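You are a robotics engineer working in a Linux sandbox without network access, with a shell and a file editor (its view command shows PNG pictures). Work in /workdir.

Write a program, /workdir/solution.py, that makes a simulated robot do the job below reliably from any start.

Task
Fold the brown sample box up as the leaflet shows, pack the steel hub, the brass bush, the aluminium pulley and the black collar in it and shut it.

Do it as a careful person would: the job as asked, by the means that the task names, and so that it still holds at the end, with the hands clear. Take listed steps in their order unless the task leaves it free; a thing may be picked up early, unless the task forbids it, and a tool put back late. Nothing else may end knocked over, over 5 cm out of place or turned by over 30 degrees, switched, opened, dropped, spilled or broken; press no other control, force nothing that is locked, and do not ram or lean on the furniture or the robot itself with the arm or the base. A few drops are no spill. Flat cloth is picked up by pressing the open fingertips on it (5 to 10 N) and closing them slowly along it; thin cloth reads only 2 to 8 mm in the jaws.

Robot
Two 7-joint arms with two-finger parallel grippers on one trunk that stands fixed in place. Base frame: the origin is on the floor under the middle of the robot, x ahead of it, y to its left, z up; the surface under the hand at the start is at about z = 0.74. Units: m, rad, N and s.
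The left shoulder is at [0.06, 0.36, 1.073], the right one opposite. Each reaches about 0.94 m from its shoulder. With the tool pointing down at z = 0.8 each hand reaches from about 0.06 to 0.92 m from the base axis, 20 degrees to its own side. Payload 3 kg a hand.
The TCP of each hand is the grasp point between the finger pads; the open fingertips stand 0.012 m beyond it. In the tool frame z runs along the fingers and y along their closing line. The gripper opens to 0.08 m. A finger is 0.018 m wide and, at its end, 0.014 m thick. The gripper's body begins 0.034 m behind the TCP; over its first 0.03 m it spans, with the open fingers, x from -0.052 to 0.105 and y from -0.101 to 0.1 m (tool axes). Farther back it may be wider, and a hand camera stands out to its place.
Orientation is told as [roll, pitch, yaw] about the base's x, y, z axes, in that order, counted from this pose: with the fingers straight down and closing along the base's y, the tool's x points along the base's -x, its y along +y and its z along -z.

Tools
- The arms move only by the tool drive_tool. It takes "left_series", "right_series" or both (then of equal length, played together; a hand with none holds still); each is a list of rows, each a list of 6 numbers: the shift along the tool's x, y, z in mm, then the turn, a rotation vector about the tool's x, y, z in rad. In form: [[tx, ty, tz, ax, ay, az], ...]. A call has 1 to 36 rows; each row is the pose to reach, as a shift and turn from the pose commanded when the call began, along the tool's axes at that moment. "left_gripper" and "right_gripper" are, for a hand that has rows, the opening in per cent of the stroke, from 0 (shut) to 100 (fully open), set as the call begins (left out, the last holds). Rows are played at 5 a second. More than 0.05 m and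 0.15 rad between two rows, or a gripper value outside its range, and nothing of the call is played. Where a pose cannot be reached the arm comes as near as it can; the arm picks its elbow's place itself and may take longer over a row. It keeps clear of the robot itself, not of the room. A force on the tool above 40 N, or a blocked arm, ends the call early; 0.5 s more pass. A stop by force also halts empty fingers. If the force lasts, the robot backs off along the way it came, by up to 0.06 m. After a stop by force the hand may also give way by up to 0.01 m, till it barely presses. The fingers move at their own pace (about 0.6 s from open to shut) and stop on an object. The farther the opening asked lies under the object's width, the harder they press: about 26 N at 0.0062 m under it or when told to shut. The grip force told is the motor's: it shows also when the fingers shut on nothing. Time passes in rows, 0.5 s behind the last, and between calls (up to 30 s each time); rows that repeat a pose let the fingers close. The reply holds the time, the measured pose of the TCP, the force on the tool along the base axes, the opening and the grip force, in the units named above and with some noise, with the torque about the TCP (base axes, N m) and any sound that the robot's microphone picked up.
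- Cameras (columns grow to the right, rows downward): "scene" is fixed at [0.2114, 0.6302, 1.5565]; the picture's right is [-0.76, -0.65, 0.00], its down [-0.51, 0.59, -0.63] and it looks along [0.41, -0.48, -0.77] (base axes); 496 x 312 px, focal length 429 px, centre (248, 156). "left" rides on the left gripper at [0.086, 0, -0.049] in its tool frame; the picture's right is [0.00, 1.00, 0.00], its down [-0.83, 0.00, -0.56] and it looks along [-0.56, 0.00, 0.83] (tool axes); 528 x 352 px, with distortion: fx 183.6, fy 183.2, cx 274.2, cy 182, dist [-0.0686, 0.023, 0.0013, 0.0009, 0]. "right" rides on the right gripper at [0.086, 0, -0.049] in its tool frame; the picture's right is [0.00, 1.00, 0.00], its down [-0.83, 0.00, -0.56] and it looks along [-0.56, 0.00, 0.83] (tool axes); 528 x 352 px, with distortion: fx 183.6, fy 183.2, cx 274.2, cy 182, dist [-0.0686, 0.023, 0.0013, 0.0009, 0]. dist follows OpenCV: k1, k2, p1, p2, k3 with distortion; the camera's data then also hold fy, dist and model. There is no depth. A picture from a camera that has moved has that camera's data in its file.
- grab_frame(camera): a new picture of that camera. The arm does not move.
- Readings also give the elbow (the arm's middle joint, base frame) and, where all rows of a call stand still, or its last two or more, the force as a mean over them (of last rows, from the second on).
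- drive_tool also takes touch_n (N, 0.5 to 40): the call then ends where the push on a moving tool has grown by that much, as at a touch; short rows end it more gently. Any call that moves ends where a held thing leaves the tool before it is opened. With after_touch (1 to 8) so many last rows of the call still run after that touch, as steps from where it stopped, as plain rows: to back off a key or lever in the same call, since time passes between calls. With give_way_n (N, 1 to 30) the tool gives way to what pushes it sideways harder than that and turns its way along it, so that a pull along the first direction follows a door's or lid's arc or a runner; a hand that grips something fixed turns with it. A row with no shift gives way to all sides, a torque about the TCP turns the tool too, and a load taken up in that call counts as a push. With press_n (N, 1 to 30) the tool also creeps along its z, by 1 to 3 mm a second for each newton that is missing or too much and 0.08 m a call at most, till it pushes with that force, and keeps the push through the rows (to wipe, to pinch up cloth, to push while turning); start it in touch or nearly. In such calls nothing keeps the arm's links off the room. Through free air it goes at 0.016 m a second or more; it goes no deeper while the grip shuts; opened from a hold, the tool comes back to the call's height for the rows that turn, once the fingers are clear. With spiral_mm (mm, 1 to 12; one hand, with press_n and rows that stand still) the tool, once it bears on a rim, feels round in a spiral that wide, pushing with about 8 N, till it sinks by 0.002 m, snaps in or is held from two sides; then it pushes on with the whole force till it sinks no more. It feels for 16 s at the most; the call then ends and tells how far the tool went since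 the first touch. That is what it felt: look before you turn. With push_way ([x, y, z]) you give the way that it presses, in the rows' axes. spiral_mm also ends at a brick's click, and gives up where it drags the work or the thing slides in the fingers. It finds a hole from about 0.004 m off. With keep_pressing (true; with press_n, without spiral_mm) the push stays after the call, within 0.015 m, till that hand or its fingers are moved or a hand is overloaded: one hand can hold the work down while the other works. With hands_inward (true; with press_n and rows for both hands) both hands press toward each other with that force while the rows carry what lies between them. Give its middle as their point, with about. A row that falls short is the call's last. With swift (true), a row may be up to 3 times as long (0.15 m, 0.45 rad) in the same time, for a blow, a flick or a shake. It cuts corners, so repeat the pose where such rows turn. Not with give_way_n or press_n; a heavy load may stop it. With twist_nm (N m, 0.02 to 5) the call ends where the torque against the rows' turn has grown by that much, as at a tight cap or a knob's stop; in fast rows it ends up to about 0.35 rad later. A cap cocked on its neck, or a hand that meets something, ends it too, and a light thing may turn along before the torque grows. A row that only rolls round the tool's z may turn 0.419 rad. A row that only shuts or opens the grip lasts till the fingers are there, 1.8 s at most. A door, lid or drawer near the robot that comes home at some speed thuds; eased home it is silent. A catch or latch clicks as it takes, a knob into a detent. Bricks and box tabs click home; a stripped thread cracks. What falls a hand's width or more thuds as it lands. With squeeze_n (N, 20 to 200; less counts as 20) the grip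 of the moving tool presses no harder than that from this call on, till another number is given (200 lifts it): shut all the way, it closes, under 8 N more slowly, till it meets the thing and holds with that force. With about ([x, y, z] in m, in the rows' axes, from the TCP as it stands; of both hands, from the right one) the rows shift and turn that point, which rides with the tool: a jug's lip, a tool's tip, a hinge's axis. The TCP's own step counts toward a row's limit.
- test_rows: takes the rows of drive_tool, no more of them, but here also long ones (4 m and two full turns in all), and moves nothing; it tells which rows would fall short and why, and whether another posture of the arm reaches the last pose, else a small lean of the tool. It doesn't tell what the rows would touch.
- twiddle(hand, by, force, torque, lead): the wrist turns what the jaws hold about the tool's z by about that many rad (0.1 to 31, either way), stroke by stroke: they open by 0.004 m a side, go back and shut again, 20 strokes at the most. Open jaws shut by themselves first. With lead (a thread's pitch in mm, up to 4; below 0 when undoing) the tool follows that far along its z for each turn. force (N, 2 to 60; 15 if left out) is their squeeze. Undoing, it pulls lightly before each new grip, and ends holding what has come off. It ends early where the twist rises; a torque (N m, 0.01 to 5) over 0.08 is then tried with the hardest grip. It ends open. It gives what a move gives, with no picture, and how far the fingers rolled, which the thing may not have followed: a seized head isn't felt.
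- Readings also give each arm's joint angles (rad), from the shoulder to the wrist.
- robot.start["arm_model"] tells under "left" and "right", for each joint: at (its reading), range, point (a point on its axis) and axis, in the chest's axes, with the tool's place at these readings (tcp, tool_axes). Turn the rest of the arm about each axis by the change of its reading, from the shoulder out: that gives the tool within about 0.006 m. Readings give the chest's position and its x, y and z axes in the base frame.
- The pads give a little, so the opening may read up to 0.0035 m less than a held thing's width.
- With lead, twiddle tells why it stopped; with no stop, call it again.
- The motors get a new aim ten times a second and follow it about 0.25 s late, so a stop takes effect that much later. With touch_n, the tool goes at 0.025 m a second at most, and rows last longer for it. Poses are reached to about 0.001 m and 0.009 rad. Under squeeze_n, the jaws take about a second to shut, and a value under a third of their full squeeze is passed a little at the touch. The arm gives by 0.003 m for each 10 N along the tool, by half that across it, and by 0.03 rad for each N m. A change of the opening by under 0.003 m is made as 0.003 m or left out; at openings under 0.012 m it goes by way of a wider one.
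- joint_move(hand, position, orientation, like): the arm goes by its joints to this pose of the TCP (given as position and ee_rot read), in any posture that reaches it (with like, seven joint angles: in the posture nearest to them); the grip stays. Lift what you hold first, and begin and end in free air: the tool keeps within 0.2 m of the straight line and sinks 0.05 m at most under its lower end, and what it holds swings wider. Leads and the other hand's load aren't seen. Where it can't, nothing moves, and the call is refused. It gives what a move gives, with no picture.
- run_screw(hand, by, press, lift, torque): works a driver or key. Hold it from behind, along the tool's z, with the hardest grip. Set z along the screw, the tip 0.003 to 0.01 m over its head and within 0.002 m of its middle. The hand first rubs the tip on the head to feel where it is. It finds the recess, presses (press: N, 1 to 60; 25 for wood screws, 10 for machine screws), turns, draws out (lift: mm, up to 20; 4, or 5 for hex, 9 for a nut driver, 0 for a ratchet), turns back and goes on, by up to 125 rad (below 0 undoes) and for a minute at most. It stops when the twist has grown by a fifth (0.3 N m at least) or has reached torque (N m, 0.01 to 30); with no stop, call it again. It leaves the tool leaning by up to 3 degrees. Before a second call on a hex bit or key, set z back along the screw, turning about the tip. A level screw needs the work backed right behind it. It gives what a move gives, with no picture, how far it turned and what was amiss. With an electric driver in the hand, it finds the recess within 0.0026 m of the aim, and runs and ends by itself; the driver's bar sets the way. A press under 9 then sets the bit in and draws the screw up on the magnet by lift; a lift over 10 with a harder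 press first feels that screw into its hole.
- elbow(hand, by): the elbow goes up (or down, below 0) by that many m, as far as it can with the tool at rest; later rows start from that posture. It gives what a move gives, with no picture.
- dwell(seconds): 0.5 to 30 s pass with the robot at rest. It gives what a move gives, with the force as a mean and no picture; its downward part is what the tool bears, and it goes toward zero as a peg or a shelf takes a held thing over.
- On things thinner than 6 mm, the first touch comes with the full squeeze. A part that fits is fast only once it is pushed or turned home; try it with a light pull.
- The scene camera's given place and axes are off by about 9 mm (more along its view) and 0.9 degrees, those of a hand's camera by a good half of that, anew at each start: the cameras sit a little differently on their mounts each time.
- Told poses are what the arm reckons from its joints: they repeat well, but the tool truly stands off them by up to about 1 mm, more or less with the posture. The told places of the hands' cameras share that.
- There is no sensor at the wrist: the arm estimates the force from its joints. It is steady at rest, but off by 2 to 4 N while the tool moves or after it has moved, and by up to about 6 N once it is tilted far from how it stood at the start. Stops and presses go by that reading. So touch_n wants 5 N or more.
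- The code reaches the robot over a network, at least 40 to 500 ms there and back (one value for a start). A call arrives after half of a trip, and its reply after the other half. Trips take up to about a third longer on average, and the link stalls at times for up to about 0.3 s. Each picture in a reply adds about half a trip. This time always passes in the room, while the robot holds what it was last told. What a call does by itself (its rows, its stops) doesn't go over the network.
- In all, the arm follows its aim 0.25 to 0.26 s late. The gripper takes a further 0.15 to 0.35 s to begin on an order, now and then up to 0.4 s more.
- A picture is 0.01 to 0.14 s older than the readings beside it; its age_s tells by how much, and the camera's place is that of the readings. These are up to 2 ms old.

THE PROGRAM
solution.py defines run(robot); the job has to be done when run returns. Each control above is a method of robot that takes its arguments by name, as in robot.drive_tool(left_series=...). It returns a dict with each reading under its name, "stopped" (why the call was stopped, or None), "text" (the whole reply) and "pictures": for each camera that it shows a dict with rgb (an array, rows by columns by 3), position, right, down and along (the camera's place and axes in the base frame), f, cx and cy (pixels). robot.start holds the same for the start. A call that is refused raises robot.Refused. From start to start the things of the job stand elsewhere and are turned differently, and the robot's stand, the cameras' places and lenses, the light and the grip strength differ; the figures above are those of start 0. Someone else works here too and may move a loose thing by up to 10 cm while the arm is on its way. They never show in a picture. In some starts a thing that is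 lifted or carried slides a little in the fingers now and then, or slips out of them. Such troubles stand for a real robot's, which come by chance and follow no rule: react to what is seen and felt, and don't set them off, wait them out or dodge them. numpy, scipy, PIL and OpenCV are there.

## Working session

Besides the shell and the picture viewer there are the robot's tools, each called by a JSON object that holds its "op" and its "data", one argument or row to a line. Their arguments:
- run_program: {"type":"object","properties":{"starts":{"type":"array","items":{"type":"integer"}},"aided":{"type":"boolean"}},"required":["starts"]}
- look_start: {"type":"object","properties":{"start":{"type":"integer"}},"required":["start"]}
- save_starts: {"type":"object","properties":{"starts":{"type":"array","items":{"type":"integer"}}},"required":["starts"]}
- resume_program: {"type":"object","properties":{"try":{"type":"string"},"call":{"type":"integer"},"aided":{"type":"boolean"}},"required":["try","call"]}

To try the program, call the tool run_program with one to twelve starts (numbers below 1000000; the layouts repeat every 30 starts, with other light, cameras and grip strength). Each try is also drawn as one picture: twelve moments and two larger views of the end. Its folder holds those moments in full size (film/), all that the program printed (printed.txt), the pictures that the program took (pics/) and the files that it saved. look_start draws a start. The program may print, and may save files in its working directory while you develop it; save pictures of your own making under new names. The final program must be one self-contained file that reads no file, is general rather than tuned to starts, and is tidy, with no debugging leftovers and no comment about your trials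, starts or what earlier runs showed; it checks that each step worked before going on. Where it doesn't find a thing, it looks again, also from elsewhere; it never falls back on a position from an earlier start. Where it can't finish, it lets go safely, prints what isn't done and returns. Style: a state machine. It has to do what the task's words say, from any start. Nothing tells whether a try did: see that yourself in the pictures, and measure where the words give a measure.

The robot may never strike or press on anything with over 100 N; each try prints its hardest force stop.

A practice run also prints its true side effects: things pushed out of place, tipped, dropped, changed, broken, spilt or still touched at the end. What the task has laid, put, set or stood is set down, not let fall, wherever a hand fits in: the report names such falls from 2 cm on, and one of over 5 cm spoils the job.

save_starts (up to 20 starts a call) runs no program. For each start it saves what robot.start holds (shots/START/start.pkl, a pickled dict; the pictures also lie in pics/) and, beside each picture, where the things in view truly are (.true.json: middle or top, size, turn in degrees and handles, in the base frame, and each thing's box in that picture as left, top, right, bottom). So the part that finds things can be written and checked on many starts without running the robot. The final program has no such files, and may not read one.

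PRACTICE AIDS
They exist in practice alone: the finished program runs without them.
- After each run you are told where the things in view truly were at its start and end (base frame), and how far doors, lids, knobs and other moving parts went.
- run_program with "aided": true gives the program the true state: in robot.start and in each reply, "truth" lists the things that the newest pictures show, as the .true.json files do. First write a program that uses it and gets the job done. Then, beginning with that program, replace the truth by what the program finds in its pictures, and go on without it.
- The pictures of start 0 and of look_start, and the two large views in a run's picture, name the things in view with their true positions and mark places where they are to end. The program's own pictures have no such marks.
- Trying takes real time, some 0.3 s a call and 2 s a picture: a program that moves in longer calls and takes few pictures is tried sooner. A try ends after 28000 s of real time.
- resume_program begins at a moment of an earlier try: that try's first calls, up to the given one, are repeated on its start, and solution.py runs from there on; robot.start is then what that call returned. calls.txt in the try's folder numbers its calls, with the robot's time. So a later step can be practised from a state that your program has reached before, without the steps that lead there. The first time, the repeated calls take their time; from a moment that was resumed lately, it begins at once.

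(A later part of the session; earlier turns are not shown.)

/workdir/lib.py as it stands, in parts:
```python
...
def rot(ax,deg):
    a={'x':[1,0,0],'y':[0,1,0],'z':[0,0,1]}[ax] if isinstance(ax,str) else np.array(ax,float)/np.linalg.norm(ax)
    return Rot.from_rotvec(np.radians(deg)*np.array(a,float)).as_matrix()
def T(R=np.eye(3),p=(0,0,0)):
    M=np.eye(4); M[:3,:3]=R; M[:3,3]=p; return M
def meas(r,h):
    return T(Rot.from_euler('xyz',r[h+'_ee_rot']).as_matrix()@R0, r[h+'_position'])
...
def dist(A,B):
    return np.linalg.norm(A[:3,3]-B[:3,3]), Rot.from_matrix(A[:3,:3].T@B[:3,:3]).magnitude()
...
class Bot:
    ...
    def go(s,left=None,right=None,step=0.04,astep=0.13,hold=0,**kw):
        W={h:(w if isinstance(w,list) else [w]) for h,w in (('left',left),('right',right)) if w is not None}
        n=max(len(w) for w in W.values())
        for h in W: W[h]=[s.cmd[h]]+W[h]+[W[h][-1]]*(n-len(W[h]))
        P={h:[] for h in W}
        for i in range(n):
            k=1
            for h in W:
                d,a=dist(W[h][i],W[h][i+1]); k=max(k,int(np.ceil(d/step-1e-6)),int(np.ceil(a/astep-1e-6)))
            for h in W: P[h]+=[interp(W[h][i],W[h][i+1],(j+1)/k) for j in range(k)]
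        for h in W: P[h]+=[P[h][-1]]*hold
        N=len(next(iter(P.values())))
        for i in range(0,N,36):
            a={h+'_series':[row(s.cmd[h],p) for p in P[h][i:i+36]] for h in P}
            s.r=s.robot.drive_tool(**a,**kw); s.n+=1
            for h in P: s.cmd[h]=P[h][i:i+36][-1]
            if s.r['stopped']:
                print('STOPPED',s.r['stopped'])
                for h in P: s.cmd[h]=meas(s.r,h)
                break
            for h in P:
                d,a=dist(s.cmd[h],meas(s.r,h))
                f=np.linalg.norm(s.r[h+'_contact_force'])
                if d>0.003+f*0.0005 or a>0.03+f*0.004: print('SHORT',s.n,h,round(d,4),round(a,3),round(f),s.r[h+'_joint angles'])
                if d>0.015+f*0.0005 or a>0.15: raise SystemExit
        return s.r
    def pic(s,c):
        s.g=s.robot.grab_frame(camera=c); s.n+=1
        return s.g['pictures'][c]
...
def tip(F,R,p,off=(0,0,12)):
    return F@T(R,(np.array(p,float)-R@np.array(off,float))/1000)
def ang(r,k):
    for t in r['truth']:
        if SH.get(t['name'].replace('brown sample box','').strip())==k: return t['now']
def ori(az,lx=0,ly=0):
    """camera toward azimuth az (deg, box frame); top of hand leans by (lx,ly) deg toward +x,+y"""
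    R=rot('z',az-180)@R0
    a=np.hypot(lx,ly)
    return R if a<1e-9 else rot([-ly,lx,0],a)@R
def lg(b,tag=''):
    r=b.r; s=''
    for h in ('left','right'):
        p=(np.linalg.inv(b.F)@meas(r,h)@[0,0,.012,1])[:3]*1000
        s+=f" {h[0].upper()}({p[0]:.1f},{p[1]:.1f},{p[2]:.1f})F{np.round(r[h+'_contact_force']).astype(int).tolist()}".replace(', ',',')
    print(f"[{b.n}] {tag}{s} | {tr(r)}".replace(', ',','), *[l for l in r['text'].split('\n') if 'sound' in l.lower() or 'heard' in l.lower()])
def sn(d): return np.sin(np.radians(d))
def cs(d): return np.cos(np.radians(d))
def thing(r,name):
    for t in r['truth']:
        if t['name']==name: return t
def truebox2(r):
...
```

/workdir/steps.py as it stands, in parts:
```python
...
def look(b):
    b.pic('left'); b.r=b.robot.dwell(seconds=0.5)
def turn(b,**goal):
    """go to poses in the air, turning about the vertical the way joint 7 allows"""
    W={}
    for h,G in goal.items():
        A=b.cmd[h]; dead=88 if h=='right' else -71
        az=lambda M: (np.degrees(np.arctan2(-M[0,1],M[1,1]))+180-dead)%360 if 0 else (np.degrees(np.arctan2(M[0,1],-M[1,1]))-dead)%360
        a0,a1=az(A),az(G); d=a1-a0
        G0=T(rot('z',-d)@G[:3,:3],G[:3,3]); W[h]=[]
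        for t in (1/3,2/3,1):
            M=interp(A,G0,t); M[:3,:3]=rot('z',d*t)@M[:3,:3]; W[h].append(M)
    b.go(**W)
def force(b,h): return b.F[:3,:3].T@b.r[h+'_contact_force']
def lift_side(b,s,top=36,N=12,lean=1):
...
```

```bash
cd /workdir && for r in 032 033 034; do echo == $r; cat runs/${r}_start13/solution.py | head -30; head -8 runs/${r}_start13/printed.txt | cut -c1-200; done; cat kin.py; python3 -c "
import pickle
s=pickle.load(open('shots/13/start.pkl','rb'))
for j in s['arm_model']['left']['joints'] if 'joints' in s['arm_model']['left'] else s['arm_model']['left']: print(j)
print(s['chest position'])"
```

```text
== 032
import sys; sys.path.insert(0,'/workdir')
from steps import *
def run(robot):
    b=Bot(robot); b.pic('right'); b.r=robot.dwell(seconds=0.5)
    F=b.F=truebox2(b.r); s=1; w='right'; az=0
    def W(e,z,lean): return tip(F,ori(az,-s*lean),[s*e,0,z],(-9 if lean>=0 else 9,0,12))@T(p=[0,0,0]) if lean>=0 else tip(F,ori(az,-s*lean),[s*(e+18),0,z],(9,0,12))
    b.cmd['left']=b.cmd['left']@T(p=[0,0,.008]); b.go(left=b.cmd['left'],step=0.002)
    for lean,e in [(4,131),(0,131),(-4,131),(12,131),(4,128),(20,130)]:
        b.go(right=[W(139,10,lean),W(139,4,lean),W(139,3,lean)],step=0.01); b.go(right=W(139,-0.3,lean),step=0.0007)
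        b.go(right=W(e,-0.3,lean),step=0.001)
        o=f'lean {lean} e {e} F={b.r["right_contact_force"]} '
        for z in (2,4,6,8,10,13):
            b.go(right=W(e-z*z/97,z,lean),step=0.001)
            f=F[:3,:3].T@b.r['right_contact_force']; p=(np.linalg.inv(F)@meas(b.r,'right')@[-.009,0,.012,1])[:3]*1000
            o+=f"| {p[0]:.1f} z{p[2]:.1f} N{f[0]:.0f} {ang(b.r,'Rs')} "
        print(o)
lean 4 e 131 F=[4.8, -1.9, 0.1] | 132.3 z1.2 N4 1.7 | 130.8 z3.6 N2 2.9 | 130.2 z5.6 N-1 1.2 | 129.9 z8.0 N-1 1.2 | 129.6 z10.5 N-1 1.2 | 128.9 z12.6 N-1 1.2 
lean 0 e 131 F=[1.5, 0.2, 0.9] | 131.2 z1.1 N0 1.9 | 131.0 z3.9 N-1 1.3 | 130.9 z6.1 N-2 1.2 | 130.7 z7.1 N-2 1.2 | 129.8 z9.0 N-2 1.2 | 129.1 z12.8 N-2 1.2 
lean -4 e 131 F=[2.3, 0.5, 1.8] | 131.2 z3.0 N2 1.1 | 130.0 z4.5 N-1 1.3 | 130.2 z7.2 N-2 1.3 | 130.3 z9.5 N-3 1.3 | 130.3 z11.7 N-2 1.3 | 129.4 z13.7 N-1 1.3 
lean 12 e 131 F=[-1.3, 1.3, 0.8] | 138.6 z5.3 N-2 1.3 | 138.6 z7.7 N-1 1.3 | 138.3 z8.6 N-1 1.3 | 138.3 z10.7 N-1 1.3 | 137.9 z12.7 N-1 1.3 | 137.1 z16.0 N-1 1.3 
lean 4 e 128 F=[1.5, 0.7, 0.8] | 135.6 z5.0 N1 1.3 | 135.8 z7.2 N-0 1.3 | 135.9 z9.3 N-0 1.3 | 135.3 z10.6 N-0 1.3 | 135.3 z13.1 N-2 1.3 | 134.2 z15.4 N-0 1.3 
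lean 20 e 130 F=[0.5, 2.3, 1.2] | 137.9 z12.3 N-1 1.3 | 137.7 z14.5 N-1 1.3 | 137.5 z15.5 N-1 1.3 | 137.2 z18.2 N-2 1.3 | 137.0 z19.4 N-2 1.3 | 136.3 z23.3 N-1 1.3 
== 033
import sys; sys.path.insert(0,'/workdir')
from steps import *
def run(robot):
    b=Bot(robot); b.pic('right'); b.r=robot.dwell(seconds=0.5)
    F=b.F=truebox2(b.r); s=1; w='right'; az=0
    def W(e,z,lean): return tip(F,ori(az,-s*lean),[s*e,0,z],(-9,0,12))
    def Hd(z): return tip(F,ori(az,-s*36),[-s*35,0,z],(-9,0,12))
    b.go(left=[Hd(12),Hd(6)],right=W(139,10,0),step=0.01); b.go(left=Hd(2),step=0.001); b.go(left=Hd(-8),step=0.002); lg(b,'hold')
    for lean,N in [(0,9),(0,13),(3,13),(0,17)]:
        b.go(right=[W(139,10,lean),W(139,4,lean),W(139,3,lean)],step=0.01); b.go(right=W(139,-0.5,lean),step=0.0007)
        e=132; b.go(right=W(e,-0.5,lean),step=0.001)
        for i in range(5):
            n=(F[:3,:3].T@b.r['right_contact_force'])[0]
            if n>N-1: break
            e-=min(4,(N-n)/1.3); b.go(right=W(e,-0.5,lean),step=0.001)
        o=f'lean {lean} e {e:.1f} N={n:.0f} '
        for z in (2,5,8,11,13):
            b.go(right=W(e-z*z/97,z,lean),step=0.0015)
            f=F[:3,:3].T@b.r['right_contact_force']; p=(np.linalg.inv(F)@meas(b.r,'right')@[-.009,0,.012,1])[:3]*1000
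            o+=f"| {p[0]:.1f} z{p[2]:.1f} N{f[0]:.0f} {ang(b.r,'Rs')} "
        print(o,thing(b.r,'brown sample box')['centre'])
[4] hold L(-25.4,0.4,8.9)F[2,-1,-1] R(147.8,-0.1,9.3)F[-1,1,0] | box[0.522,0.053,0.742] y-25.0 t0 Ls=1.0
lean 0 e 112.0 N=2 | 111.5 z2.2 N-0 -0.0 | 111.6 z4.6 N-1 -0.0 | 111.0 z8.0 N-0 -0.0 | 110.4 z10.5 N-0 -0.0 | 109.8 z13.1 N-0 -0.0  [0.501, 0.064, 0.742]
lean 0 e 112.0 N=1 | 112.1 z2.0 N0 -0.0 | 112.0 z4.9 N-1 -0.0 | 111.5 z7.2 N-1 -0.0 | 110.7 z10.7 N-1 -0.0 | 110.7 z13.1 N-0 -0.0  [0.501, 0.064, 0.742]
lean 3 e 112.0 N=-0 | 112.0 z2.0 N-1 -0.0 | 111.7 z5.4 N-2 -0.0 | 111.0 z7.8 N-2 -0.0 | 110.8 z10.4 N-2 -0.0 | 109.7 z13.0 N-0 -0.0  [0.501, 0.064, 0.742]
lean 0 e 112.0 N=3 | 111.6 z1.7 N-1 -0.0 | 111.6 z4.1 N-1 -0.0 | 111.9 z7.9 N-2 -0.0 | 110.8 z10.4 N-2 -0.0 | 110.6 z12.9 N-2 -0.0  [0.501, 0.064, 0.742]
== 034
import sys; sys.path.insert(0,'/workdir')
from steps import *
def run(robot):
    b=Bot(robot); look(b)
    lift_side(b,-1); lift_side(b,1)
    if min(ang(b.r,'Ls'),ang(b.r,'Rs'))<5: return
    F=b.F=truebox2(b.r)
    def P(e,z,lean):
        return dict(left=tip(F,ori(180,lean),[-e,0,z],(-9,0,12)),right=tip(F,ori(0,-lean),[e,0,z],(-9,0,12)))
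    def PP(l):
        ps=[P(*a) for a in l]; return {h:[p[h] for p in ps] for h in ('left','right')}
    turn(b,**P(150,80,0))
    b.go(**PP([(142,30,-5),(142,4,-5)]),step=0.01)
    def arc(t,sq): return (86.5+48.5*cs(t)+1.5*sn(t)-sq, 48.5*sn(t)-8,-8)
    b.go(**PP([arc(15,0),arc(15,3),arc(25,5),arc(35,5),arc(45,4),arc(55,3)]),step=0.003); lg(b,'55')
    def over(t): return (86.5+38*cs(t)+1.5*sn(t)-2,1.5+38*sn(t)-1.5*cs(t)-max(0,t-90)/30,-10-min(10,(t-90)/2))
    b.go(**PP([(100,36,-10),over(90)]),step=0.006); lg(b,'90')
    b.go(**P(122,37,-10),step=0.006,hold=3); lg(b,'rest')
    b.go(**PP([over(t) for t in (90,105,120)]),step=0.006); lg(b,'120')
    b.go(**PP([over(105),over(90),(110,37,-10)]),step=0.006,hold=3); lg(b,'rest')
    b.go(**PP([over(t) for t in (90,105,120)]),step=0.006); b.r=robot.dwell(seconds=15); lg(b,'120 dwell')
    b.go(**PP([over(105),over(90),(110,37,-10)]),step=0.006,hold=3); lg(b,'rest')
    b.go(**PP([over(t) for t in (90,105,120,130,140)]),step=0.006); lg(b,'140')
    b.go(**PP([over(120),over(105),over(90),(110,37,-10)]),step=0.006,hold=3); lg(b,'rest')
    b.r=robot.dwell(seconds=30); lg(b,'rest 30')
[5] down L(-148.3,-14.4,1.6)F[1,-1,1] R(29.9,-21.1,6.3)F[-5,-2,23] | box[0.52,0.053,0.741] y-25.0 t0
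[8] in 124.9 L(-139.2,-14.4,0.6)F[-11,5,4] R(33.4,-20.4,6.3)F[2,-2,19] | box[0.524,0.052,0.741] y-25.0 t0
[9] arc 4 L(-138.8,-14.1,2.9)F[-10,4,-1] R(33.6,-20.3,6.2)F[2,-2,19] | box[0.525,0.052,0.741] y-25.0 t0 Ls=2.9
[10] arc 8 L(-138.5,-14.1,6.4)F[-8,5,-3] R(33.8,-20.4,6.2)F[2,-2,19] | box[0.525,0.052,0.741] y-25.0 t0 Ls=5.9
[11] arc 14 L(-133.2,-14.2,12.8)F[1,-1,-1] R(33.8,-20.4,6.2)F[2,-2,19] | box[0.525,0.052,0.741] y-25.0 t0 Ls=0.7
[12] arc 20 L(-132.3,-14.1,17.5)F[-1,-1,-1] R(33.7,-20.3,6.2)F[2,-2,20] | box[0.525,0.052,0.741] y-25.0 t0 Ls=0.7
[13] arc 28 L(-129.9,-14.8,23.4)F[1,-1,-1] R(33.7,-20.3,6.2)F[2,-2,19] | box[0.525,0.052,0.741] y-25.0 t0 Ls=0.7
[14] arc 36 L(-126.0,-14.6,29.7)F[1,-3,-2] R(33.7,-20.3,6.2)F[2,-2,20] | box[0.525,0.052,0.741] y-25.0 t0 Ls=0.7
import numpy as np,pickle
from scipy.spatial.transform import Rotation as Rot
AM=pickle.load(open('/workdir/shots/13/start.pkl','rb'))['arm_model']
def fk(h,q,am=AM):
    m=am[h]; R=np.eye(3); t=np.zeros(3); pts=[]; axs=[]
    for p,a,q0,qi in zip(m['point'],m['axis'],m['at'],q):
        p=np.array(p); a=np.array(a)/np.linalg.norm(a)
        pts.append(R@p+t); axs.append(R@a)
        Ri=Rot.from_rotvec(a*(qi-q0)).as_matrix()
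        t=R@(p-Ri@p)+t; R=R@Ri
    return np.array(pts)+[0,0,1.073],np.array(axs),R@m['tcp']+t+[0,0,1.073],R@np.array(m['tool_axes']).T
def segd(a,b,c,d):
    s=np.linspace(0,1,41)[:,None]; P=a+(b-a)*s; Q=c+(d-c)*s
    D=np.linalg.norm(P[:,None]-Q[None],axis=-1); i=np.unravel_index(D.argmin(),D.shape); return D.min(),i[0]/40,i[1]/40
def segs(h,q):
    p,a,t,R=fk(h,q)
    return {'fore':(p[3],p[4]),'wr':(p[4],p[6]),'fl':(p[6]-R[:,2]*0.05,t-R[:,2]*0.1)}
at
range
point
axis
slides
tcp
tool_axes
[-0.0001, -0.0001, 1.0728]
```

View /workdir/runs/036_start13/film.png

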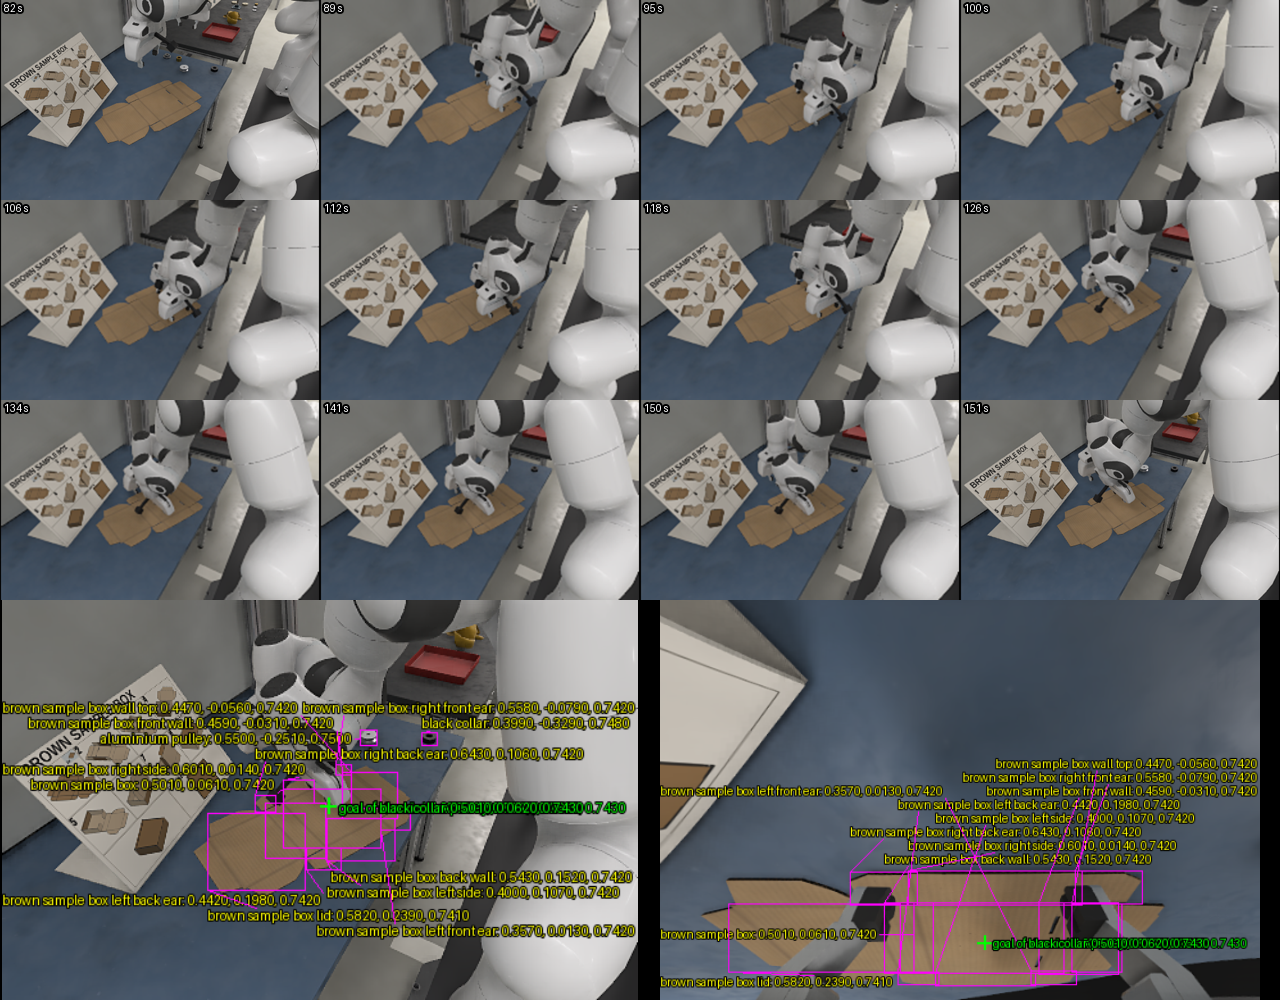

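```bash
cd /workdir
python3 - <<'EOF'
s=open('lib.py').read()
s=s.replace("    def pic(s,c):","""    def air(s,**kw):
        G={h:(kw[h][-1] if isinstance(kw[h],list) else kw[h]) for h in ('left','right') if h in kw}
        s.quiet=True; s.go(**kw)
        for i in range(3):
            off={h:G[h] for h in G if dist(G[h],meas(s.r,h))[0]>0.0025 or dist(G[h],meas(s.r,h))[1]>0.02}
            if not off: break
            print('resync',{h:np.round(dist(G[h],meas(s.r,h)),3) for h in off})
            for h in off: s.cmd[h]=meas(s.r,h)
            s.go(**off)
        else: print('CANNOT'); raise SystemExit
        s.quiet=False
    def pic(s,c):""")
s=s.replace("s.n=0\n","s.n=0; s.quiet=False\n").replace("            for h in P:\n                d,a=dist(s.cmd[h],meas(s.r,h))","            for h in ([] if s.quiet else P):\n                d,a=dist(s.cmd[h],meas(s.r,h))")
open('lib.py','w').write(s)
s=open('steps.py').read()
s=s.replace("    b.go(**W)\n","    b.air(**W)\n")
open('steps.py','w').write(s)
EOF
```

```text
(no output)
```

{"op": "resume_program", "data": {
  "try": "028_start13",
  "call": 53,
  "aided": true
}}

```text
start 13: the program ran to its end; ended at 149 s after 37 calls; force stops 2, the hardest at 40 N; side effects: none; picture: runs/037_start13/film.png
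truly, at the start (base frame, m): brown sample box middle [0.508, 0.151, 0.741], turned 0.0 degrees; steel hub middle [0.575, -0.122, 0.75], turned 137.0 degrees; brown sample box inside top [0.508, 0.153, 0.743], turned 0.0 degrees; brass bush middle [0.431, -0.043, 0.75], turned -177.0 degrees; aluminium pulley middle [0.55, -0.251, 0.75], turned -21.0 degrees; black collar middle [0.46, -0.185, 0.748], turned 71.0 degrees; brown sample box back wall middle [0.508, 0.252, 0.741], turned to -0.0 degrees (shut 90.0, open 0.0); brown sample box right back ear middle [0.618, 0.252, 0.741], turned to 0.0 degrees (shut 90.0, open 0.0); brown sample box right side middle [0.619, 0.152, 0.741], turned to 0.0 degrees (shut 90.0, open 0.0); brown sample box lid middle [0.508, 0.348, 0.741], turned to 0.0 degrees (shut 90.0, open 0.0); brown sample box right lid wing middle [0.608, 0.351, 0.741], turned to 0.0 degrees (shut 90.0, open 0.0); brown sample box left back ear middle [0.398, 0.251, 0.741], turned to 0.0 degrees (shut 90.0, open 0.0); brown sample box left side middle [0.398, 0.151, 0.741], turned to 0.0 degrees (shut 90.0, open 0.0); brown sample box left lid wing middle [0.407, 0.35, 0.741], turned to 0.0 degrees (shut 90.0, open 0.0); brown sample box front wall middle [0.509, 0.051, 0.741], turned to -0.0 degrees (shut 90.0, open 0.0); brown sample box right front ear middle [0.619, 0.049, 0.741], turned to -0.0 degrees (shut 90.0, open 0.0)
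truly, at the end (base frame, m): brown sample box middle [0.546, 0.048, 0.742], turned -22.0 degrees; steel hub middle [0.699, -0.329, 0.75], turned -134.0 degrees; brown sample box inside top [0.547, 0.05, 0.743], turned -22.0 degrees; brass bush middle [0.619, -0.329, 0.75], turned -82.0 degrees; aluminium pulley middle [0.55, -0.251, 0.75], turned -21.0 degrees; black collar middle [0.399, -0.329, 0.748], turned 161.0 degrees; brown sample box right side middle [0.648, 0.007, 0.747], turned to 14.2 degrees (shut 90.0, open 0.0); brown sample box back wall middle [0.584, 0.142, 0.741], turned to -0.0 degrees (shut 90.0, open 0.0); brown sample box left side middle [0.444, 0.09, 0.742], turned to 0.0 degrees (shut 90.0, open 0.0); brown sample box right back ear middle [0.685, 0.1, 0.747], turned to 0.0 degrees (shut 90.0, open 0.0); brown sample box left back ear middle [0.482, 0.183, 0.742], turned to 0.0 degrees (shut 90.0, open 0.0); brown sample box front wall middle [0.508, -0.045, 0.742], turned to 0.0 degrees (shut 90.0, open 0.0); brown sample box right front ear middle [0.609, -0.088, 0.747], turned to 0.0 degrees (shut 90.0, open 0.0); brown sample box left front ear middle [0.405, -0.005, 0.742], turned to 0.0 degrees (shut 90.0, open 0.0); brown sample box wall top middle [0.498, -0.07, 0.742], turned to -0.0 degrees (shut 90.0, open 0.0); brown sample box lid middle [0.62, 0.23, 0.741], turned to 0.0 degrees (shut 90.0, open 0.0)
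truly, parts that move: brown sample box back wall turns from 90 (shut) to 0 (open) degrees: -0 at the start, -0 to -0 on the way, -0 at the end; brown sample box right back ear turns from 90 (shut) to 0 (open) degrees: 0 at the start, 0 to 0 on the way, 0 at the end; brown sample box right side turns from 90 (shut) to 0 (open) degrees: 0 at the start, 0 to 37 on the way, 14.2 at the end; brown sample box lid turns from 90 (shut) to 0 (open) degrees: 0 at the start, 0 to 0 on the way, 0 at the end; brown sample box right lid wing turns from 90 (shut) to 0 (open) degrees: 0 at the start, 0 to 0 on the way, 0 at the end; brown sample box left back ear turns from 90 (shut) to 0 (open) degrees: 0 at the start, 0 to 0 on the way, 0 at the end; brown sample box left side turns from 90 (shut) to 0 (open) degrees: 0 at the start, 0 to 0 on the way, 0 at the end; brown sample box left lid wing turns from 90 (shut) to 0 (open) degrees: 0 at the start, 0 to 0 on the way, 0 at the end
resync {'left': array([0.01 , 0.015])}
[6] down L(-151.6,-15.5,0.8)F[0,-1,2] R(30.2,-21.7,6.3)F[-6,-2,22] | box[0.52,0.053,0.741] y-25.0 t0
STOPPED stopped in row 6 (left hand): the force on the tool passed its limit at 40 N (the readings are from after the stop); the commanded pose is now the measured one
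STOPPED stopped in row 10 (left hand): the force on the tool passed its limit at 40 N (the readings are from after the stop); the commanded pose is now the measured one
in 112.0 N8 -0.0 | N4 -0.0 | N10 -0.0 | N4 -0.0 | N3 -0.0 | N6 -0.0 | N6 -0.0 | N12 -0.0 | 
SHORT 21 right 0.0105 0.004 3 [0.007, 0.625, 0.581, 2.145, -0.59, 0.253, -0.126]
[21] rest L(-169.1,-15.1,59.8)F[2,-1,0] R(30.7,-22.5,73.0)F[0,2,1] | box[0.546,0.048,0.742] y-22.0 t0
resync {'right': array([0.011, 0.001])}
[26] down L(-30.2,20.2,5.1)F[-7,1,26] R(151.1,16.1,1.3)F[0,2,6] | box[0.547,0.048,0.741] y-22.0 t0
in 132.0 N10 0.1 | N8 5.5 | N9 1.2 | N11 4.7 | N11 9.5 | N11 15.3 | N11 24.8 | N11 37.0 | 
[36] rest L(-30.5,20.4,62.0)F[2,-1,-2] R(170.1,15.1,59.8)F[-2,2,0] | box[0.546,0.048,0.742] y-22.0 t0 Rs=14.2
```

```bash
cd /workdir && cat > solution.py <<'EOF'
import sys; sys.path.insert(0,'/workdir')
from steps import *
def run(robot):
    b=Bot(robot); look(b)
    for s in (-1,1):
        F=b.F=truebox2(b.r); w,h=('left','right') if s<0 else ('right','left'); k='Ls' if s<0 else 'Rs'
        def Hd(z): return tip(F,ori(s*90,0,s*17),[-s*30,s*30,z],(9,0,12))
        E=F@T(rot('z',0 if s>0 else 180))
        def W(e1,z1,e2,z2,lean=2):
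            R=rot('z',np.degrees((e2-e1)/100))@rot('x',np.degrees((z1-z2)/100))@ori(0,-lean)
            return tip(E,R,[(e1+e2)/2,15,(z1+z2)/2],(-9,0,12))
        def st():
            p=(np.linalg.inv(E)@meas(b.r,w)@[-.009,0,.012,1])[:3]*1000
            return f"{p[0]:.1f},{p[2]:.1f} N{s*force(b,w)[0]:.0f} {ang(b.r,k)} | "
        turn(b,**{h:Hd(100),w:W(170,100,170,100)})
        b.air(**{w:W(140,20,140,20),h:Hd(25)},**{w+'_gripper':100,h+'_gripper':70})
        b.go(**{h:[Hd(12),Hd(7),Hd(6)]}); b.go(**{h:Hd(2)},step=0.0007); b.go(**{h:Hd(-7)},step=0.002); lg(b,'down')
        z0=0 if s<0 else 1
        for N,lean,up in [(9,2,4),(7,2,3),(11,2,4),(9,0,4),(9,5,4)]:
            E=truebox2(b.r)@T(rot('z',0 if s>0 else 180))
            b.go(**{w:[W(120,15,120,15),W(120,6,120,6)]},step=0.005); b.go(**{w:W(120,2,120,2)},step=0.0007); b.go(**{w:W(120,8,120,8)})
            b.go(**{w:[W(138,8,142,8,lean),W(138,3,142,4,lean)]},step=0.01); b.go(**{w:W(138,z0,142,z0+1,lean)},step=0.0006)
            o=f'N{N} l{lean} u{up}: '+st()
            e=131; b.go(**{w:W(e,z0,e+4,z0+1,lean)},step=0.0006)
            for i in range(4):
                n=s*force(b,w)[0]
                if n>N-1: break
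                e-=min(3,(N-n)/1.2); b.go(**{w:W(e,z0,e+4,z0+1,lean)},step=0.0006)
            o+=st()
            b.go(**{w:W(e,z0+up,e+4,z0,lean)},step=0.0006); o+=st()
            b.go(**{w:[W(e,z0+up,e,z0,lean),W(e+4,z0+up,e,z0,lean)]},step=0.0005); o+=st()
            for z in (6,12):
                x=e-z*z/97; b.go(**{w:W(x+4,z0+up+z,x,z0+z,lean)},step=0.0015); o+=st()
            print(o)
            b.go(**{w:W(150,15,150,15)},step=0.005)
        b.go(**{w:W(160,60,160,60)}); b.go(**{h:[Hd(5),Hd(60)]})
EOF
```

```text
(no output)
```

{"op": "resume_program", "data": {
  "try": "028_start13",
  "call": 53,
  "aided": true
}}

```text
start 13: the program ran to its end; ended at 329 s after 140 calls; force stops 0; side effects: none; picture: runs/038_start13/film.png
truly, at the start (base frame, m): brown sample box middle [0.508, 0.151, 0.741], turned 0.0 degrees; steel hub middle [0.575, -0.122, 0.75], turned 137.0 degrees; brown sample box inside top [0.508, 0.153, 0.743], turned 0.0 degrees; brass bush middle [0.431, -0.043, 0.75], turned -177.0 degrees; aluminium pulley middle [0.55, -0.251, 0.75], turned -21.0 degrees; black collar middle [0.46, -0.185, 0.748], turned 71.0 degrees; brown sample box back wall middle [0.508, 0.252, 0.741], turned to -0.0 degrees (shut 90.0, open 0.0); brown sample box right back ear middle [0.618, 0.252, 0.741], turned to 0.0 degrees (shut 90.0, open 0.0); brown sample box right side middle [0.619, 0.152, 0.741], turned to 0.0 degrees (shut 90.0, open 0.0); brown sample box lid middle [0.508, 0.348, 0.741], turned to 0.0 degrees (shut 90.0, open 0.0); brown sample box right lid wing middle [0.608, 0.351, 0.741], turned to 0.0 degrees (shut 90.0, open 0.0); brown sample box left back ear middle [0.398, 0.251, 0.741],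 turned to 0.0 degrees (shut 90.0, open 0.0); brown sample box left side middle [0.398, 0.151, 0.741], turned to 0.0 degrees (shut 90.0, open 0.0); brown sample box left lid wing middle [0.407, 0.35, 0.741], turned to 0.0 degrees (shut 90.0, open 0.0); brown sample box front wall middle [0.509, 0.051, 0.741], turned to -0.0 degrees (shut 90.0, open 0.0); brown sample box right front ear middle [0.619, 0.049, 0.741], turned to -0.0 degrees (shut 90.0, open 0.0)
truly, at the end (base frame, m): brown sample box middle [0.524, 0.052, 0.742], turned -26.0 degrees; steel hub middle [0.699, -0.329, 0.75], turned -134.0 degrees; brown sample box inside top [0.525, 0.053, 0.743], turned -26.0 degrees; brass bush middle [0.619, -0.329, 0.75], turned -82.0 degrees; aluminium pulley middle [0.55, -0.251, 0.75], turned -21.0 degrees; black collar middle [0.399, -0.329, 0.748], turned 161.0 degrees; brown sample box right side middle [0.623, 0.003, 0.745], turned to 7.7 degrees (shut 90.0, open 0.0); brown sample box back wall middle [0.569, 0.142, 0.742], turned to -0.0 degrees (shut 90.0, open 0.0); brown sample box left side middle [0.425, 0.101, 0.742], turned to 0.0 degrees (shut 90.0, open 0.0); brown sample box right back ear middle [0.667, 0.093, 0.745], turned to 0.0 degrees (shut 90.0, open 0.0); brown sample box left back ear middle [0.469, 0.19, 0.742], turned to 0.0 degrees (shut 90.0, open 0.0); brown sample box right front ear middle [0.578, -0.089, 0.745], turned to 0.0 degrees (shut 90.0, open 0.0); brown sample box front wall middle [0.48, -0.039, 0.742], turned to 0.0 degrees (shut 90.0, open 0.0); brown sample box left front ear middle [0.38, 0.009, 0.742], turned to 0.0 degrees (shut 90.0, open 0.0); brown sample box wall top middle [0.468, -0.063, 0.742], turned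 to -0.0 degrees (shut 90.0, open 0.0); brown sample box lid middle [0.611, 0.228, 0.741], turned to 0.0 degrees (shut 90.0, open 0.0)
truly, parts that move: brown sample box back wall turns from 90 (shut) to 0 (open) degrees: -0 at the start, -0 to -0 on the way, -0 at the end; brown sample box right back ear turns from 90 (shut) to 0 (open) degrees: 0 at the start, 0 to 0 on the way, 0 at the end; brown sample box right side turns from 90 (shut) to 0 (open) degrees: 0 at the start, 0 to 23.5 on the way, 7.7 at the end; brown sample box lid turns from 90 (shut) to 0 (open) degrees: 0 at the start, 0 to 0 on the way, 0 at the end; brown sample box right lid wing turns from 90 (shut) to 0 (open) degrees: 0 at the start, 0 to 0 on the way, 0 at the end; brown sample box left back ear turns from 90 (shut) to 0 (open) degrees: 0 at the start, 0 to 0 on the way, 0 at the end; brown sample box left side turns from 90 (shut) to 0 (open) degrees: 0 at the start, 0 to 14.8 on the way, 0 at the end; brown sample box left lid wing turns from 90 (shut) to 0 (open) degrees: 0 at the start, 0 to 0 on the way, 0 at the end
resync {'left': array([0.01, 0.02])}
[7] down L(-150.2,-14.9,20.6)F[1,-1,0] R(30.2,-21.8,6.3)F[-6,-2,26] | box[0.52,0.053,0.741] y-25.0 t0
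N9 l2 u4: 141.5,1.0 N-1 -0.0 | 132.9,0.7 N10 -0.0 | 132.4,1.8 N8 3.5 | 132.9,1.7 N10 3.1 | 131.7,5.5 N9 7.5 | 130.5,11.8 N6 14.6 | 
N7 l2 u3: 141.0,0.8 N-1 -0.0 | 135.6,0.7 N8 -0.0 | 135.4,1.1 N9 1.9 | 135.6,1.0 N9 2.2 | 134.6,5.4 N8 6.8 | 133.6,11.6 N7 14.0 | 
N11 l2 u4: 140.6,0.5 N-1 -0.0 | 135.4,0.4 N11 -0.0 | 135.3,1.5 N11 3.3 | 135.6,1.5 N11 3.1 | 134.2,5.8 N9 7.9 | 133.4,11.0 N7 14.3 | 
N9 l0 u4: 140.6,0.6 N-1 -0.0 | 135.9,0.7 N9 -0.0 | 135.7,1.4 N8 3.0 | 135.8,1.8 N6 3.0 | 135.5,6.2 N6 7.9 | 134.5,11.5 N6 14.5 | 
N9 l5 u4: 139.9,0.7 N-1 -0.0 | 135.8,0.4 N9 0.0 | 135.3,1.8 N11 3.5 | 135.6,1.6 N12 3.2 | 134.7,5.5 N7 7.8 | 133.5,11.5 N8 14.8 | 
[77] down L(-30.3,21.4,4.8)F[-7,2,26] R(148.8,14.5,22.4)F[0,2,1] | box[0.524,0.052,0.741] y-26.0 t0
N9 l2 u4: 139.6,3.0 N-2 0.0 | 136.5,4.1 N10 1.9 | 136.0,5.7 N8 6.3 | 135.9,5.3 N9 5.6 | 135.0,9.9 N8 11.4 | 133.5,16.2 N10 19.0 | 
N7 l2 u3: 139.3,3.6 N-1 2.9 | 136.7,3.9 N7 4.2 | 136.6,4.5 N7 7.0 | 136.5,5.0 N7 6.5 | 135.8,9.6 N6 12.3 | 134.4,15.2 N6 19.0 | 
N11 l2 u4: 139.1,2.5 N-1 3.6 | 136.2,4.4 N10 5.3 | 135.3,5.3 N11 9.1 | 136.1,5.2 N10 8.0 | 134.5,11.0 N10 13.5 | 133.3,16.8 N9 20.3 | 
N9 l0 u4: 139.5,2.5 N-2 4.2 | 135.4,4.4 N9 7.2 | 135.0,5.6 N9 11.3 | 135.0,5.1 N10 11.0 | 133.5,10.2 N9 17.4 | 132.2,15.8 N8 23.5 | 
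N9 l5 u4: 139.3,1.9 N-1 5.0 | 136.5,3.2 N9 6.8 | 135.9,4.7 N9 9.8 | 135.9,4.9 N8 10.2 | 134.7,9.8 N7 15.8 | 133.4,15.2 N6 22.0 |
```

```bash
cd /workdir
cat >> steps.py <<'EOF'
def lift_side(b,s,top=38,N=9,lean=2,up=4):
    F=b.F=truebox2(b.r); w,h=('left','right') if s<0 else ('right','left'); k='Ls' if s<0 else 'Rs'
    def Hd(z): return tip(F,ori(s*90,0,s*17),[-s*30,s*30,z],(9,0,12))
    E=F@T(rot('z',0 if s>0 else 180))
    def W(e1,z1,e2,z2):
        R=rot('z',np.degrees((e2-e1)/100))@rot('x',np.degrees((z1-z2)/100))@ori(0,-lean)
        return tip(E,R,[(e1+e2)/2,15,(z1+z2)/2],(-9,0,12))
    def at(): return (np.linalg.inv(E)@meas(b.r,w)@[-.009,0,.012,1])[:3]*1000
    def st():
        p=at(); return f"{p[0]:.1f},{p[2]:.1f} N{s*force(b,w)[0]:.0f} {ang(b.r,k)} | "
    turn(b,**{h:Hd(100),w:W(170,100,170,100)})
    b.air(**{w:W(139,20,143,20),h:Hd(25)},**{w+'_gripper':100,h+'_gripper':70})
    b.go(**{h:[Hd(12),Hd(7),Hd(6)],w:[W(139,10,143,11),W(139,5,143,6),W(139,4,143,5)]})
    z0=-0.3-(at()[2]-4.5)+0.7
    b.go(**{h:Hd(2),w:W(139,z0,143,z0+1)},step=0.0006); b.go(**{h:Hd(-7)},step=0.002)
    o=st(); e=131; b.go(**{w:W(e,z0,e+4,z0+1)},step=0.0006)
    for i in range(4):
        n=s*force(b,w)[0]
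        if n>N-1: break
        e-=min(3,(N-n)/1.2); b.go(**{w:W(e,z0,e+4,z0+1)},step=0.0006)
    o+=st()
    b.go(**{w:W(e,z0+up,e+4,z0)},step=0.0006)
    b.go(**{w:[W(e,z0+up,e,z0),W(e+4,z0+up,e,z0)]},step=0.0005); o+=st()
    def arc(t):
        x=e+48.5*(cs(t)-1)+1.5*sn(t); z=48.5*(sn(t)-sn(3.5)); return W(x+4,z0+up+z,x,z0+z)
    b.go(**{w:[arc(t) for t in np.linspace(3.5,top,20)]}); o+=st()
    print(o)
    b.go(**{w:[W(142,25,142,25),W(160,60,160,60)]},step=0.01); b.go(**{h:[Hd(5),Hd(60)]}); lg(b,'rest')
EOF
sed -i 's/turn(b,\*\*P(150,80,0))/turn(b,**P(150,80,0)); b.air(**P(142,30,-5))/' runs/031_start13/solution.py; cp runs/031_start13/solution.py solution.py
```

```text
(no output)
```

{"op": "resume_program", "data": {
  "try": "028_start13",
  "call": 53,
  "aided": true
}}

```text
start 13: the program ran to its end; ended at 222 s after 40 calls; force stops 0; side effects: none; picture: runs/039_start13/film.png
truly, at the start (base frame, m): brown sample box middle [0.508, 0.151, 0.741], turned 0.0 degrees; steel hub middle [0.575, -0.122, 0.75], turned 137.0 degrees; brown sample box inside top [0.508, 0.153, 0.743], turned 0.0 degrees; brass bush middle [0.431, -0.043, 0.75], turned -177.0 degrees; aluminium pulley middle [0.55, -0.251, 0.75], turned -21.0 degrees; black collar middle [0.46, -0.185, 0.748], turned 71.0 degrees; brown sample box back wall middle [0.508, 0.252, 0.741], turned to -0.0 degrees (shut 90.0, open 0.0); brown sample box right back ear middle [0.618, 0.252, 0.741], turned to 0.0 degrees (shut 90.0, open 0.0); brown sample box right side middle [0.619, 0.152, 0.741], turned to 0.0 degrees (shut 90.0, open 0.0); brown sample box lid middle [0.508, 0.348, 0.741], turned to 0.0 degrees (shut 90.0, open 0.0); brown sample box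 right lid wing middle [0.608, 0.351, 0.741], turned to 0.0 degrees (shut 90.0, open 0.0); brown sample box left back ear middle [0.398, 0.251, 0.741], turned to 0.0 degrees (shut 90.0, open 0.0); brown sample box left side middle [0.398, 0.151, 0.741], turned to 0.0 degrees (shut 90.0, open 0.0); brown sample box left lid wing middle [0.407, 0.35, 0.741], turned to 0.0 degrees (shut 90.0, open 0.0); brown sample box front wall middle [0.509, 0.051, 0.741], turned to -0.0 degrees (shut 90.0, open 0.0); brown sample box right front ear middle [0.619, 0.049, 0.741], turned to -0.0 degrees (shut 90.0, open 0.0)
truly, at the end (base frame, m): brown sample box middle [0.535, 0.049, 0.742], turned -24.0 degrees; steel hub middle [0.699, -0.329, 0.75], turned -134.0 degrees; brown sample box inside top [0.536, 0.051, 0.743], turned -24.0 degrees; brass bush middle [0.619, -0.329, 0.75], turned -82.0 degrees; aluminium pulley middle [0.55, -0.251, 0.75], turned -21.0 degrees; brown sample box right side middle [0.632, 0.007, 0.756], turned to 37.6 degrees (shut 90.0, open 0.0); brown sample box left side middle [0.44, 0.091, 0.758], turned to 43.7 degrees (shut 90.0, open 0.0); brown sample box right front ear middle [0.591, -0.087, 0.756], turned to 0.0 degrees (shut 90.0, open 0.0); brown sample box left back ear middle [0.48, 0.183, 0.758], turned to 0.0 degrees (shut 90.0, open 0.0); brown sample box right back ear middle [0.672, 0.099, 0.756], turned to 0.0 degrees (shut 90.0, open 0.0); brown sample box left front ear middle [0.399, -0.003, 0.758], turned to 0.0 degrees (shut 90.0, open 0.0); brown sample box front wall middle [0.495, -0.043, 0.742], turned to 0.2 degrees (shut 90.0, open 0.0); brown sample box back wall middle [0.576, 0.141, 0.741], turned to -0.0 degrees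 (shut 90.0, open 0.0); brown sample box wall top middle [0.484, -0.068, 0.742], turned to 0.1 degrees (shut 90.0, open 0.0); brown sample box inner wall middle [0.473, -0.093, 0.742], turned to 0.1 degrees (shut 90.0, open 0.0); brown sample box left lid wing middle [0.523, 0.272, 0.742], turned to 0.4 degrees (shut 90.0, open 0.0)
truly, parts that move: brown sample box back wall turns from 90 (shut) to 0 (open) degrees: -0 at the start, -0 to 1.2 on the way, -0 at the end; brown sample box right back ear turns from 90 (shut) to 0 (open) degrees: 0 at the start, 0 to 0 on the way, 0 at the end; brown sample box right side turns from 90 (shut) to 0 (open) degrees: 0 at the start, 0 to 73.2 on the way, 37.6 at the end; brown sample box lid turns from 90 (shut) to 0 (open) degrees: 0 at the start, 0 to 0 on the way, 0 at the end; brown sample box right lid wing turns from 90 (shut) to 0 (open) degrees: 0 at the start, 0 to 0 on the way, 0 at the end; brown sample box left back ear turns from 90 (shut) to 0 (open) degrees: 0 at the start, 0 to 0 on the way, 0 at the end; brown sample box left side turns from 90 (shut) to 0 (open) degrees: 0 at the start, 0 to 98.4 on the way, 43.7 at the end; brown sample box left lid wing turns from 90 (shut) to 0 (open) degrees: 0 at the start, 0 to 0.4 on the way, 0.4 at the end
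resync {'left': array([0.01, 0.02])}
141.9,1.6 N-2 0.0 | 134.3,0.9 N8 -0.0 | 133.8,1.8 N5 3.6 | 124.1,28.8 N4 37.7 | 
[14] rest L(-169.8,-14.0,59.9)F[1,-3,0] R(29.7,-21.6,63.7)F[-1,3,1] | box[0.522,0.053,0.742] y-25.0 t0 Ls=14.1
140.8,1.3 N0 0.0 | 136.4,1.3 N8 0.1 | 136.4,3.3 N6 3.8 | 127.0,29.2 N8 37.3 | 
[25] rest L(-31.0,21.5,62.2)F[2,0,-2] R(169.8,15.3,61.1)F[-2,2,1] | box[0.522,0.053,0.742] y-25.0 t0 Rs=14.1 Ls=14.1
[29] 55 L(-124.1,0.2,30.1)F[-7,0,2] R(124.2,0.3,33.3)F[6,-1,0] | box[0.523,0.052,0.741] y-25.0 t0 Ls=51.8 Rs=55.8
[30] 90 L(-97.2,0.4,37.5)F[-4,1,0] R(96.8,0.3,40.3)F[4,-1,0] | box[0.522,0.054,0.758] y-25.0 t10 Rs=73.2 Ls=98.4 B=1.2
[31] rest L(-131.6,0.1,35.8)F[2,-2,1] R(130.1,-0.1,37.3)F[-2,2,0] | box[0.519,0.055,0.742] y-25.0 t0 Ls=47.9 Rs=37.8
[32] 120 L(-76.3,0.3,30.9)F[0,0,-1] R(74.4,0.4,32.6)F[0,1,2] | box[0.533,0.05,0.742] y-24.0 t0 Ls=44.5 Rs=37.7
[33] rest L(-119.4,0.3,36.1)F[4,-1,-1] R(118.3,0.3,37.2)F[-2,2,2] | box[0.533,0.05,0.742] y-24.0 t0 Rs=37.7 Ls=44.4
[34] 120 dwell L(-76.4,0.2,31.0)F[-1,0,1] R(74.6,0.0,32.6)F[1,2,0] | box[0.534,0.049,0.742] y-24.0 t0 Ls=43.8 Rs=37.7
[35] rest L(-119.5,0.2,35.8)F[3,-2,0] R(118.4,0.3,37.1)F[-2,2,-1] | box[0.534,0.049,0.742] y-24.0 t0 Rs=37.7 Ls=43.8
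[36] 140 L(-65.3,0.2,22.1)F[0,0,0] R(64.7,0.0,23.8)F[0,2,1] | box[0.535,0.049,0.742] y-24.0 t0 Ls=43.7 Rs=37.6
[37] rest L(-119.8,-0.3,35.3)F[3,-1,0] R(118.6,0.1,37.3)F[-1,2,1] | box[0.535,0.049,0.742] y-24.0 t0 Rs=37.6 Ls=43.7
[37] rest 30 L(-119.8,-0.3,35.3)F[3,-1,0] R(118.4,0.2,37.3)F[-1,3,1] | box[0.535,0.049,0.742] y-24.0 t0 Rs=37.6 Ls=43.7
```

```bash
cd /workdir && grep -n "" runs/039_start13/calls.txt | sed -n '76,84p'; cat > solution.py <<'EOF'
import sys; sys.path.insert(0,'/workdir')
from steps import *
def run(robot):
    b=Bot(robot); look(b)
    F=b.F=truebox2(b.r)
    def P(e,z,lean):
        return dict(left=tip(F,ori(180,lean),[-e,0,z],(-9,0,12)),right=tip(F,ori(0,-lean),[e,0,z],(-9,0,12)))
    def PP(l):
        ps=[P(*a) for a in l]; return {h:[p[h] for p in ps] for h in ('left','right')}
    def st(): return f"{ang(b.r,'Ls')},{ang(b.r,'Rs')} N{force(b,'right')[0]:.0f} t{thing(b.r,'brown sample box')['tilt']} | "
    turn(b,**P(150,80,0)); b.air(**P(142,30,0))
    def arc(t,sq): return (86.5+48.5*cs(t)+1.5*sn(t)-sq, 48.5*sn(t)-10,0)
    def over(t,r=33): return (86.5+r*cs(t)+1.5*sn(t)-2,1.5+r*sn(t)-1.5*cs(t)-max(0,t-90)/30,-min(20,max(0,(t-90)/2)))
    for top,wait in [(90,0),(90,15),(120,0),(120,15),(140,0),(160,0)]:
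        t0=min(ang(b.r,'Ls'),ang(b.r,'Rs')); o=f'{top} {wait}: '
        if t0<60:
            b.go(**PP([(142,30,0),(142,48.5*sn(t0)-10,0)]),step=0.01)
            b.go(**PP([arc(t0,-3)]),step=0.005)
            b.go(**PP([arc(t0,3)]+[arc(t,4) for t in np.linspace(t0+3,60,5)]),step=0.002); o+=st()
        b.go(**PP([over(t) for t in range(90,top+1,10)]),step=0.002); o+=st()
        if wait: b.r=robot.dwell(seconds=wait); o+=st()
        b.go(**PP([over(t) for t in range(top,89,-10)]+[(140,32,0)]),step=0.005,hold=3); o+='rest '+st()
        b.r=robot.dwell(seconds=10); print(o+st())
EOF
```

```text
76:76 132.3 s drive_tool
77:77 137.0 s drive_tool
78:78 139.6 s drive_tool
79:79 140.9 s drive_tool
80:80 144.6 s drive_tool
81:81 146.4 s drive_tool
82:82 148.1 s drive_tool
83:83 152.1 s drive_tool
84:84 154.0 s drive_tool
```

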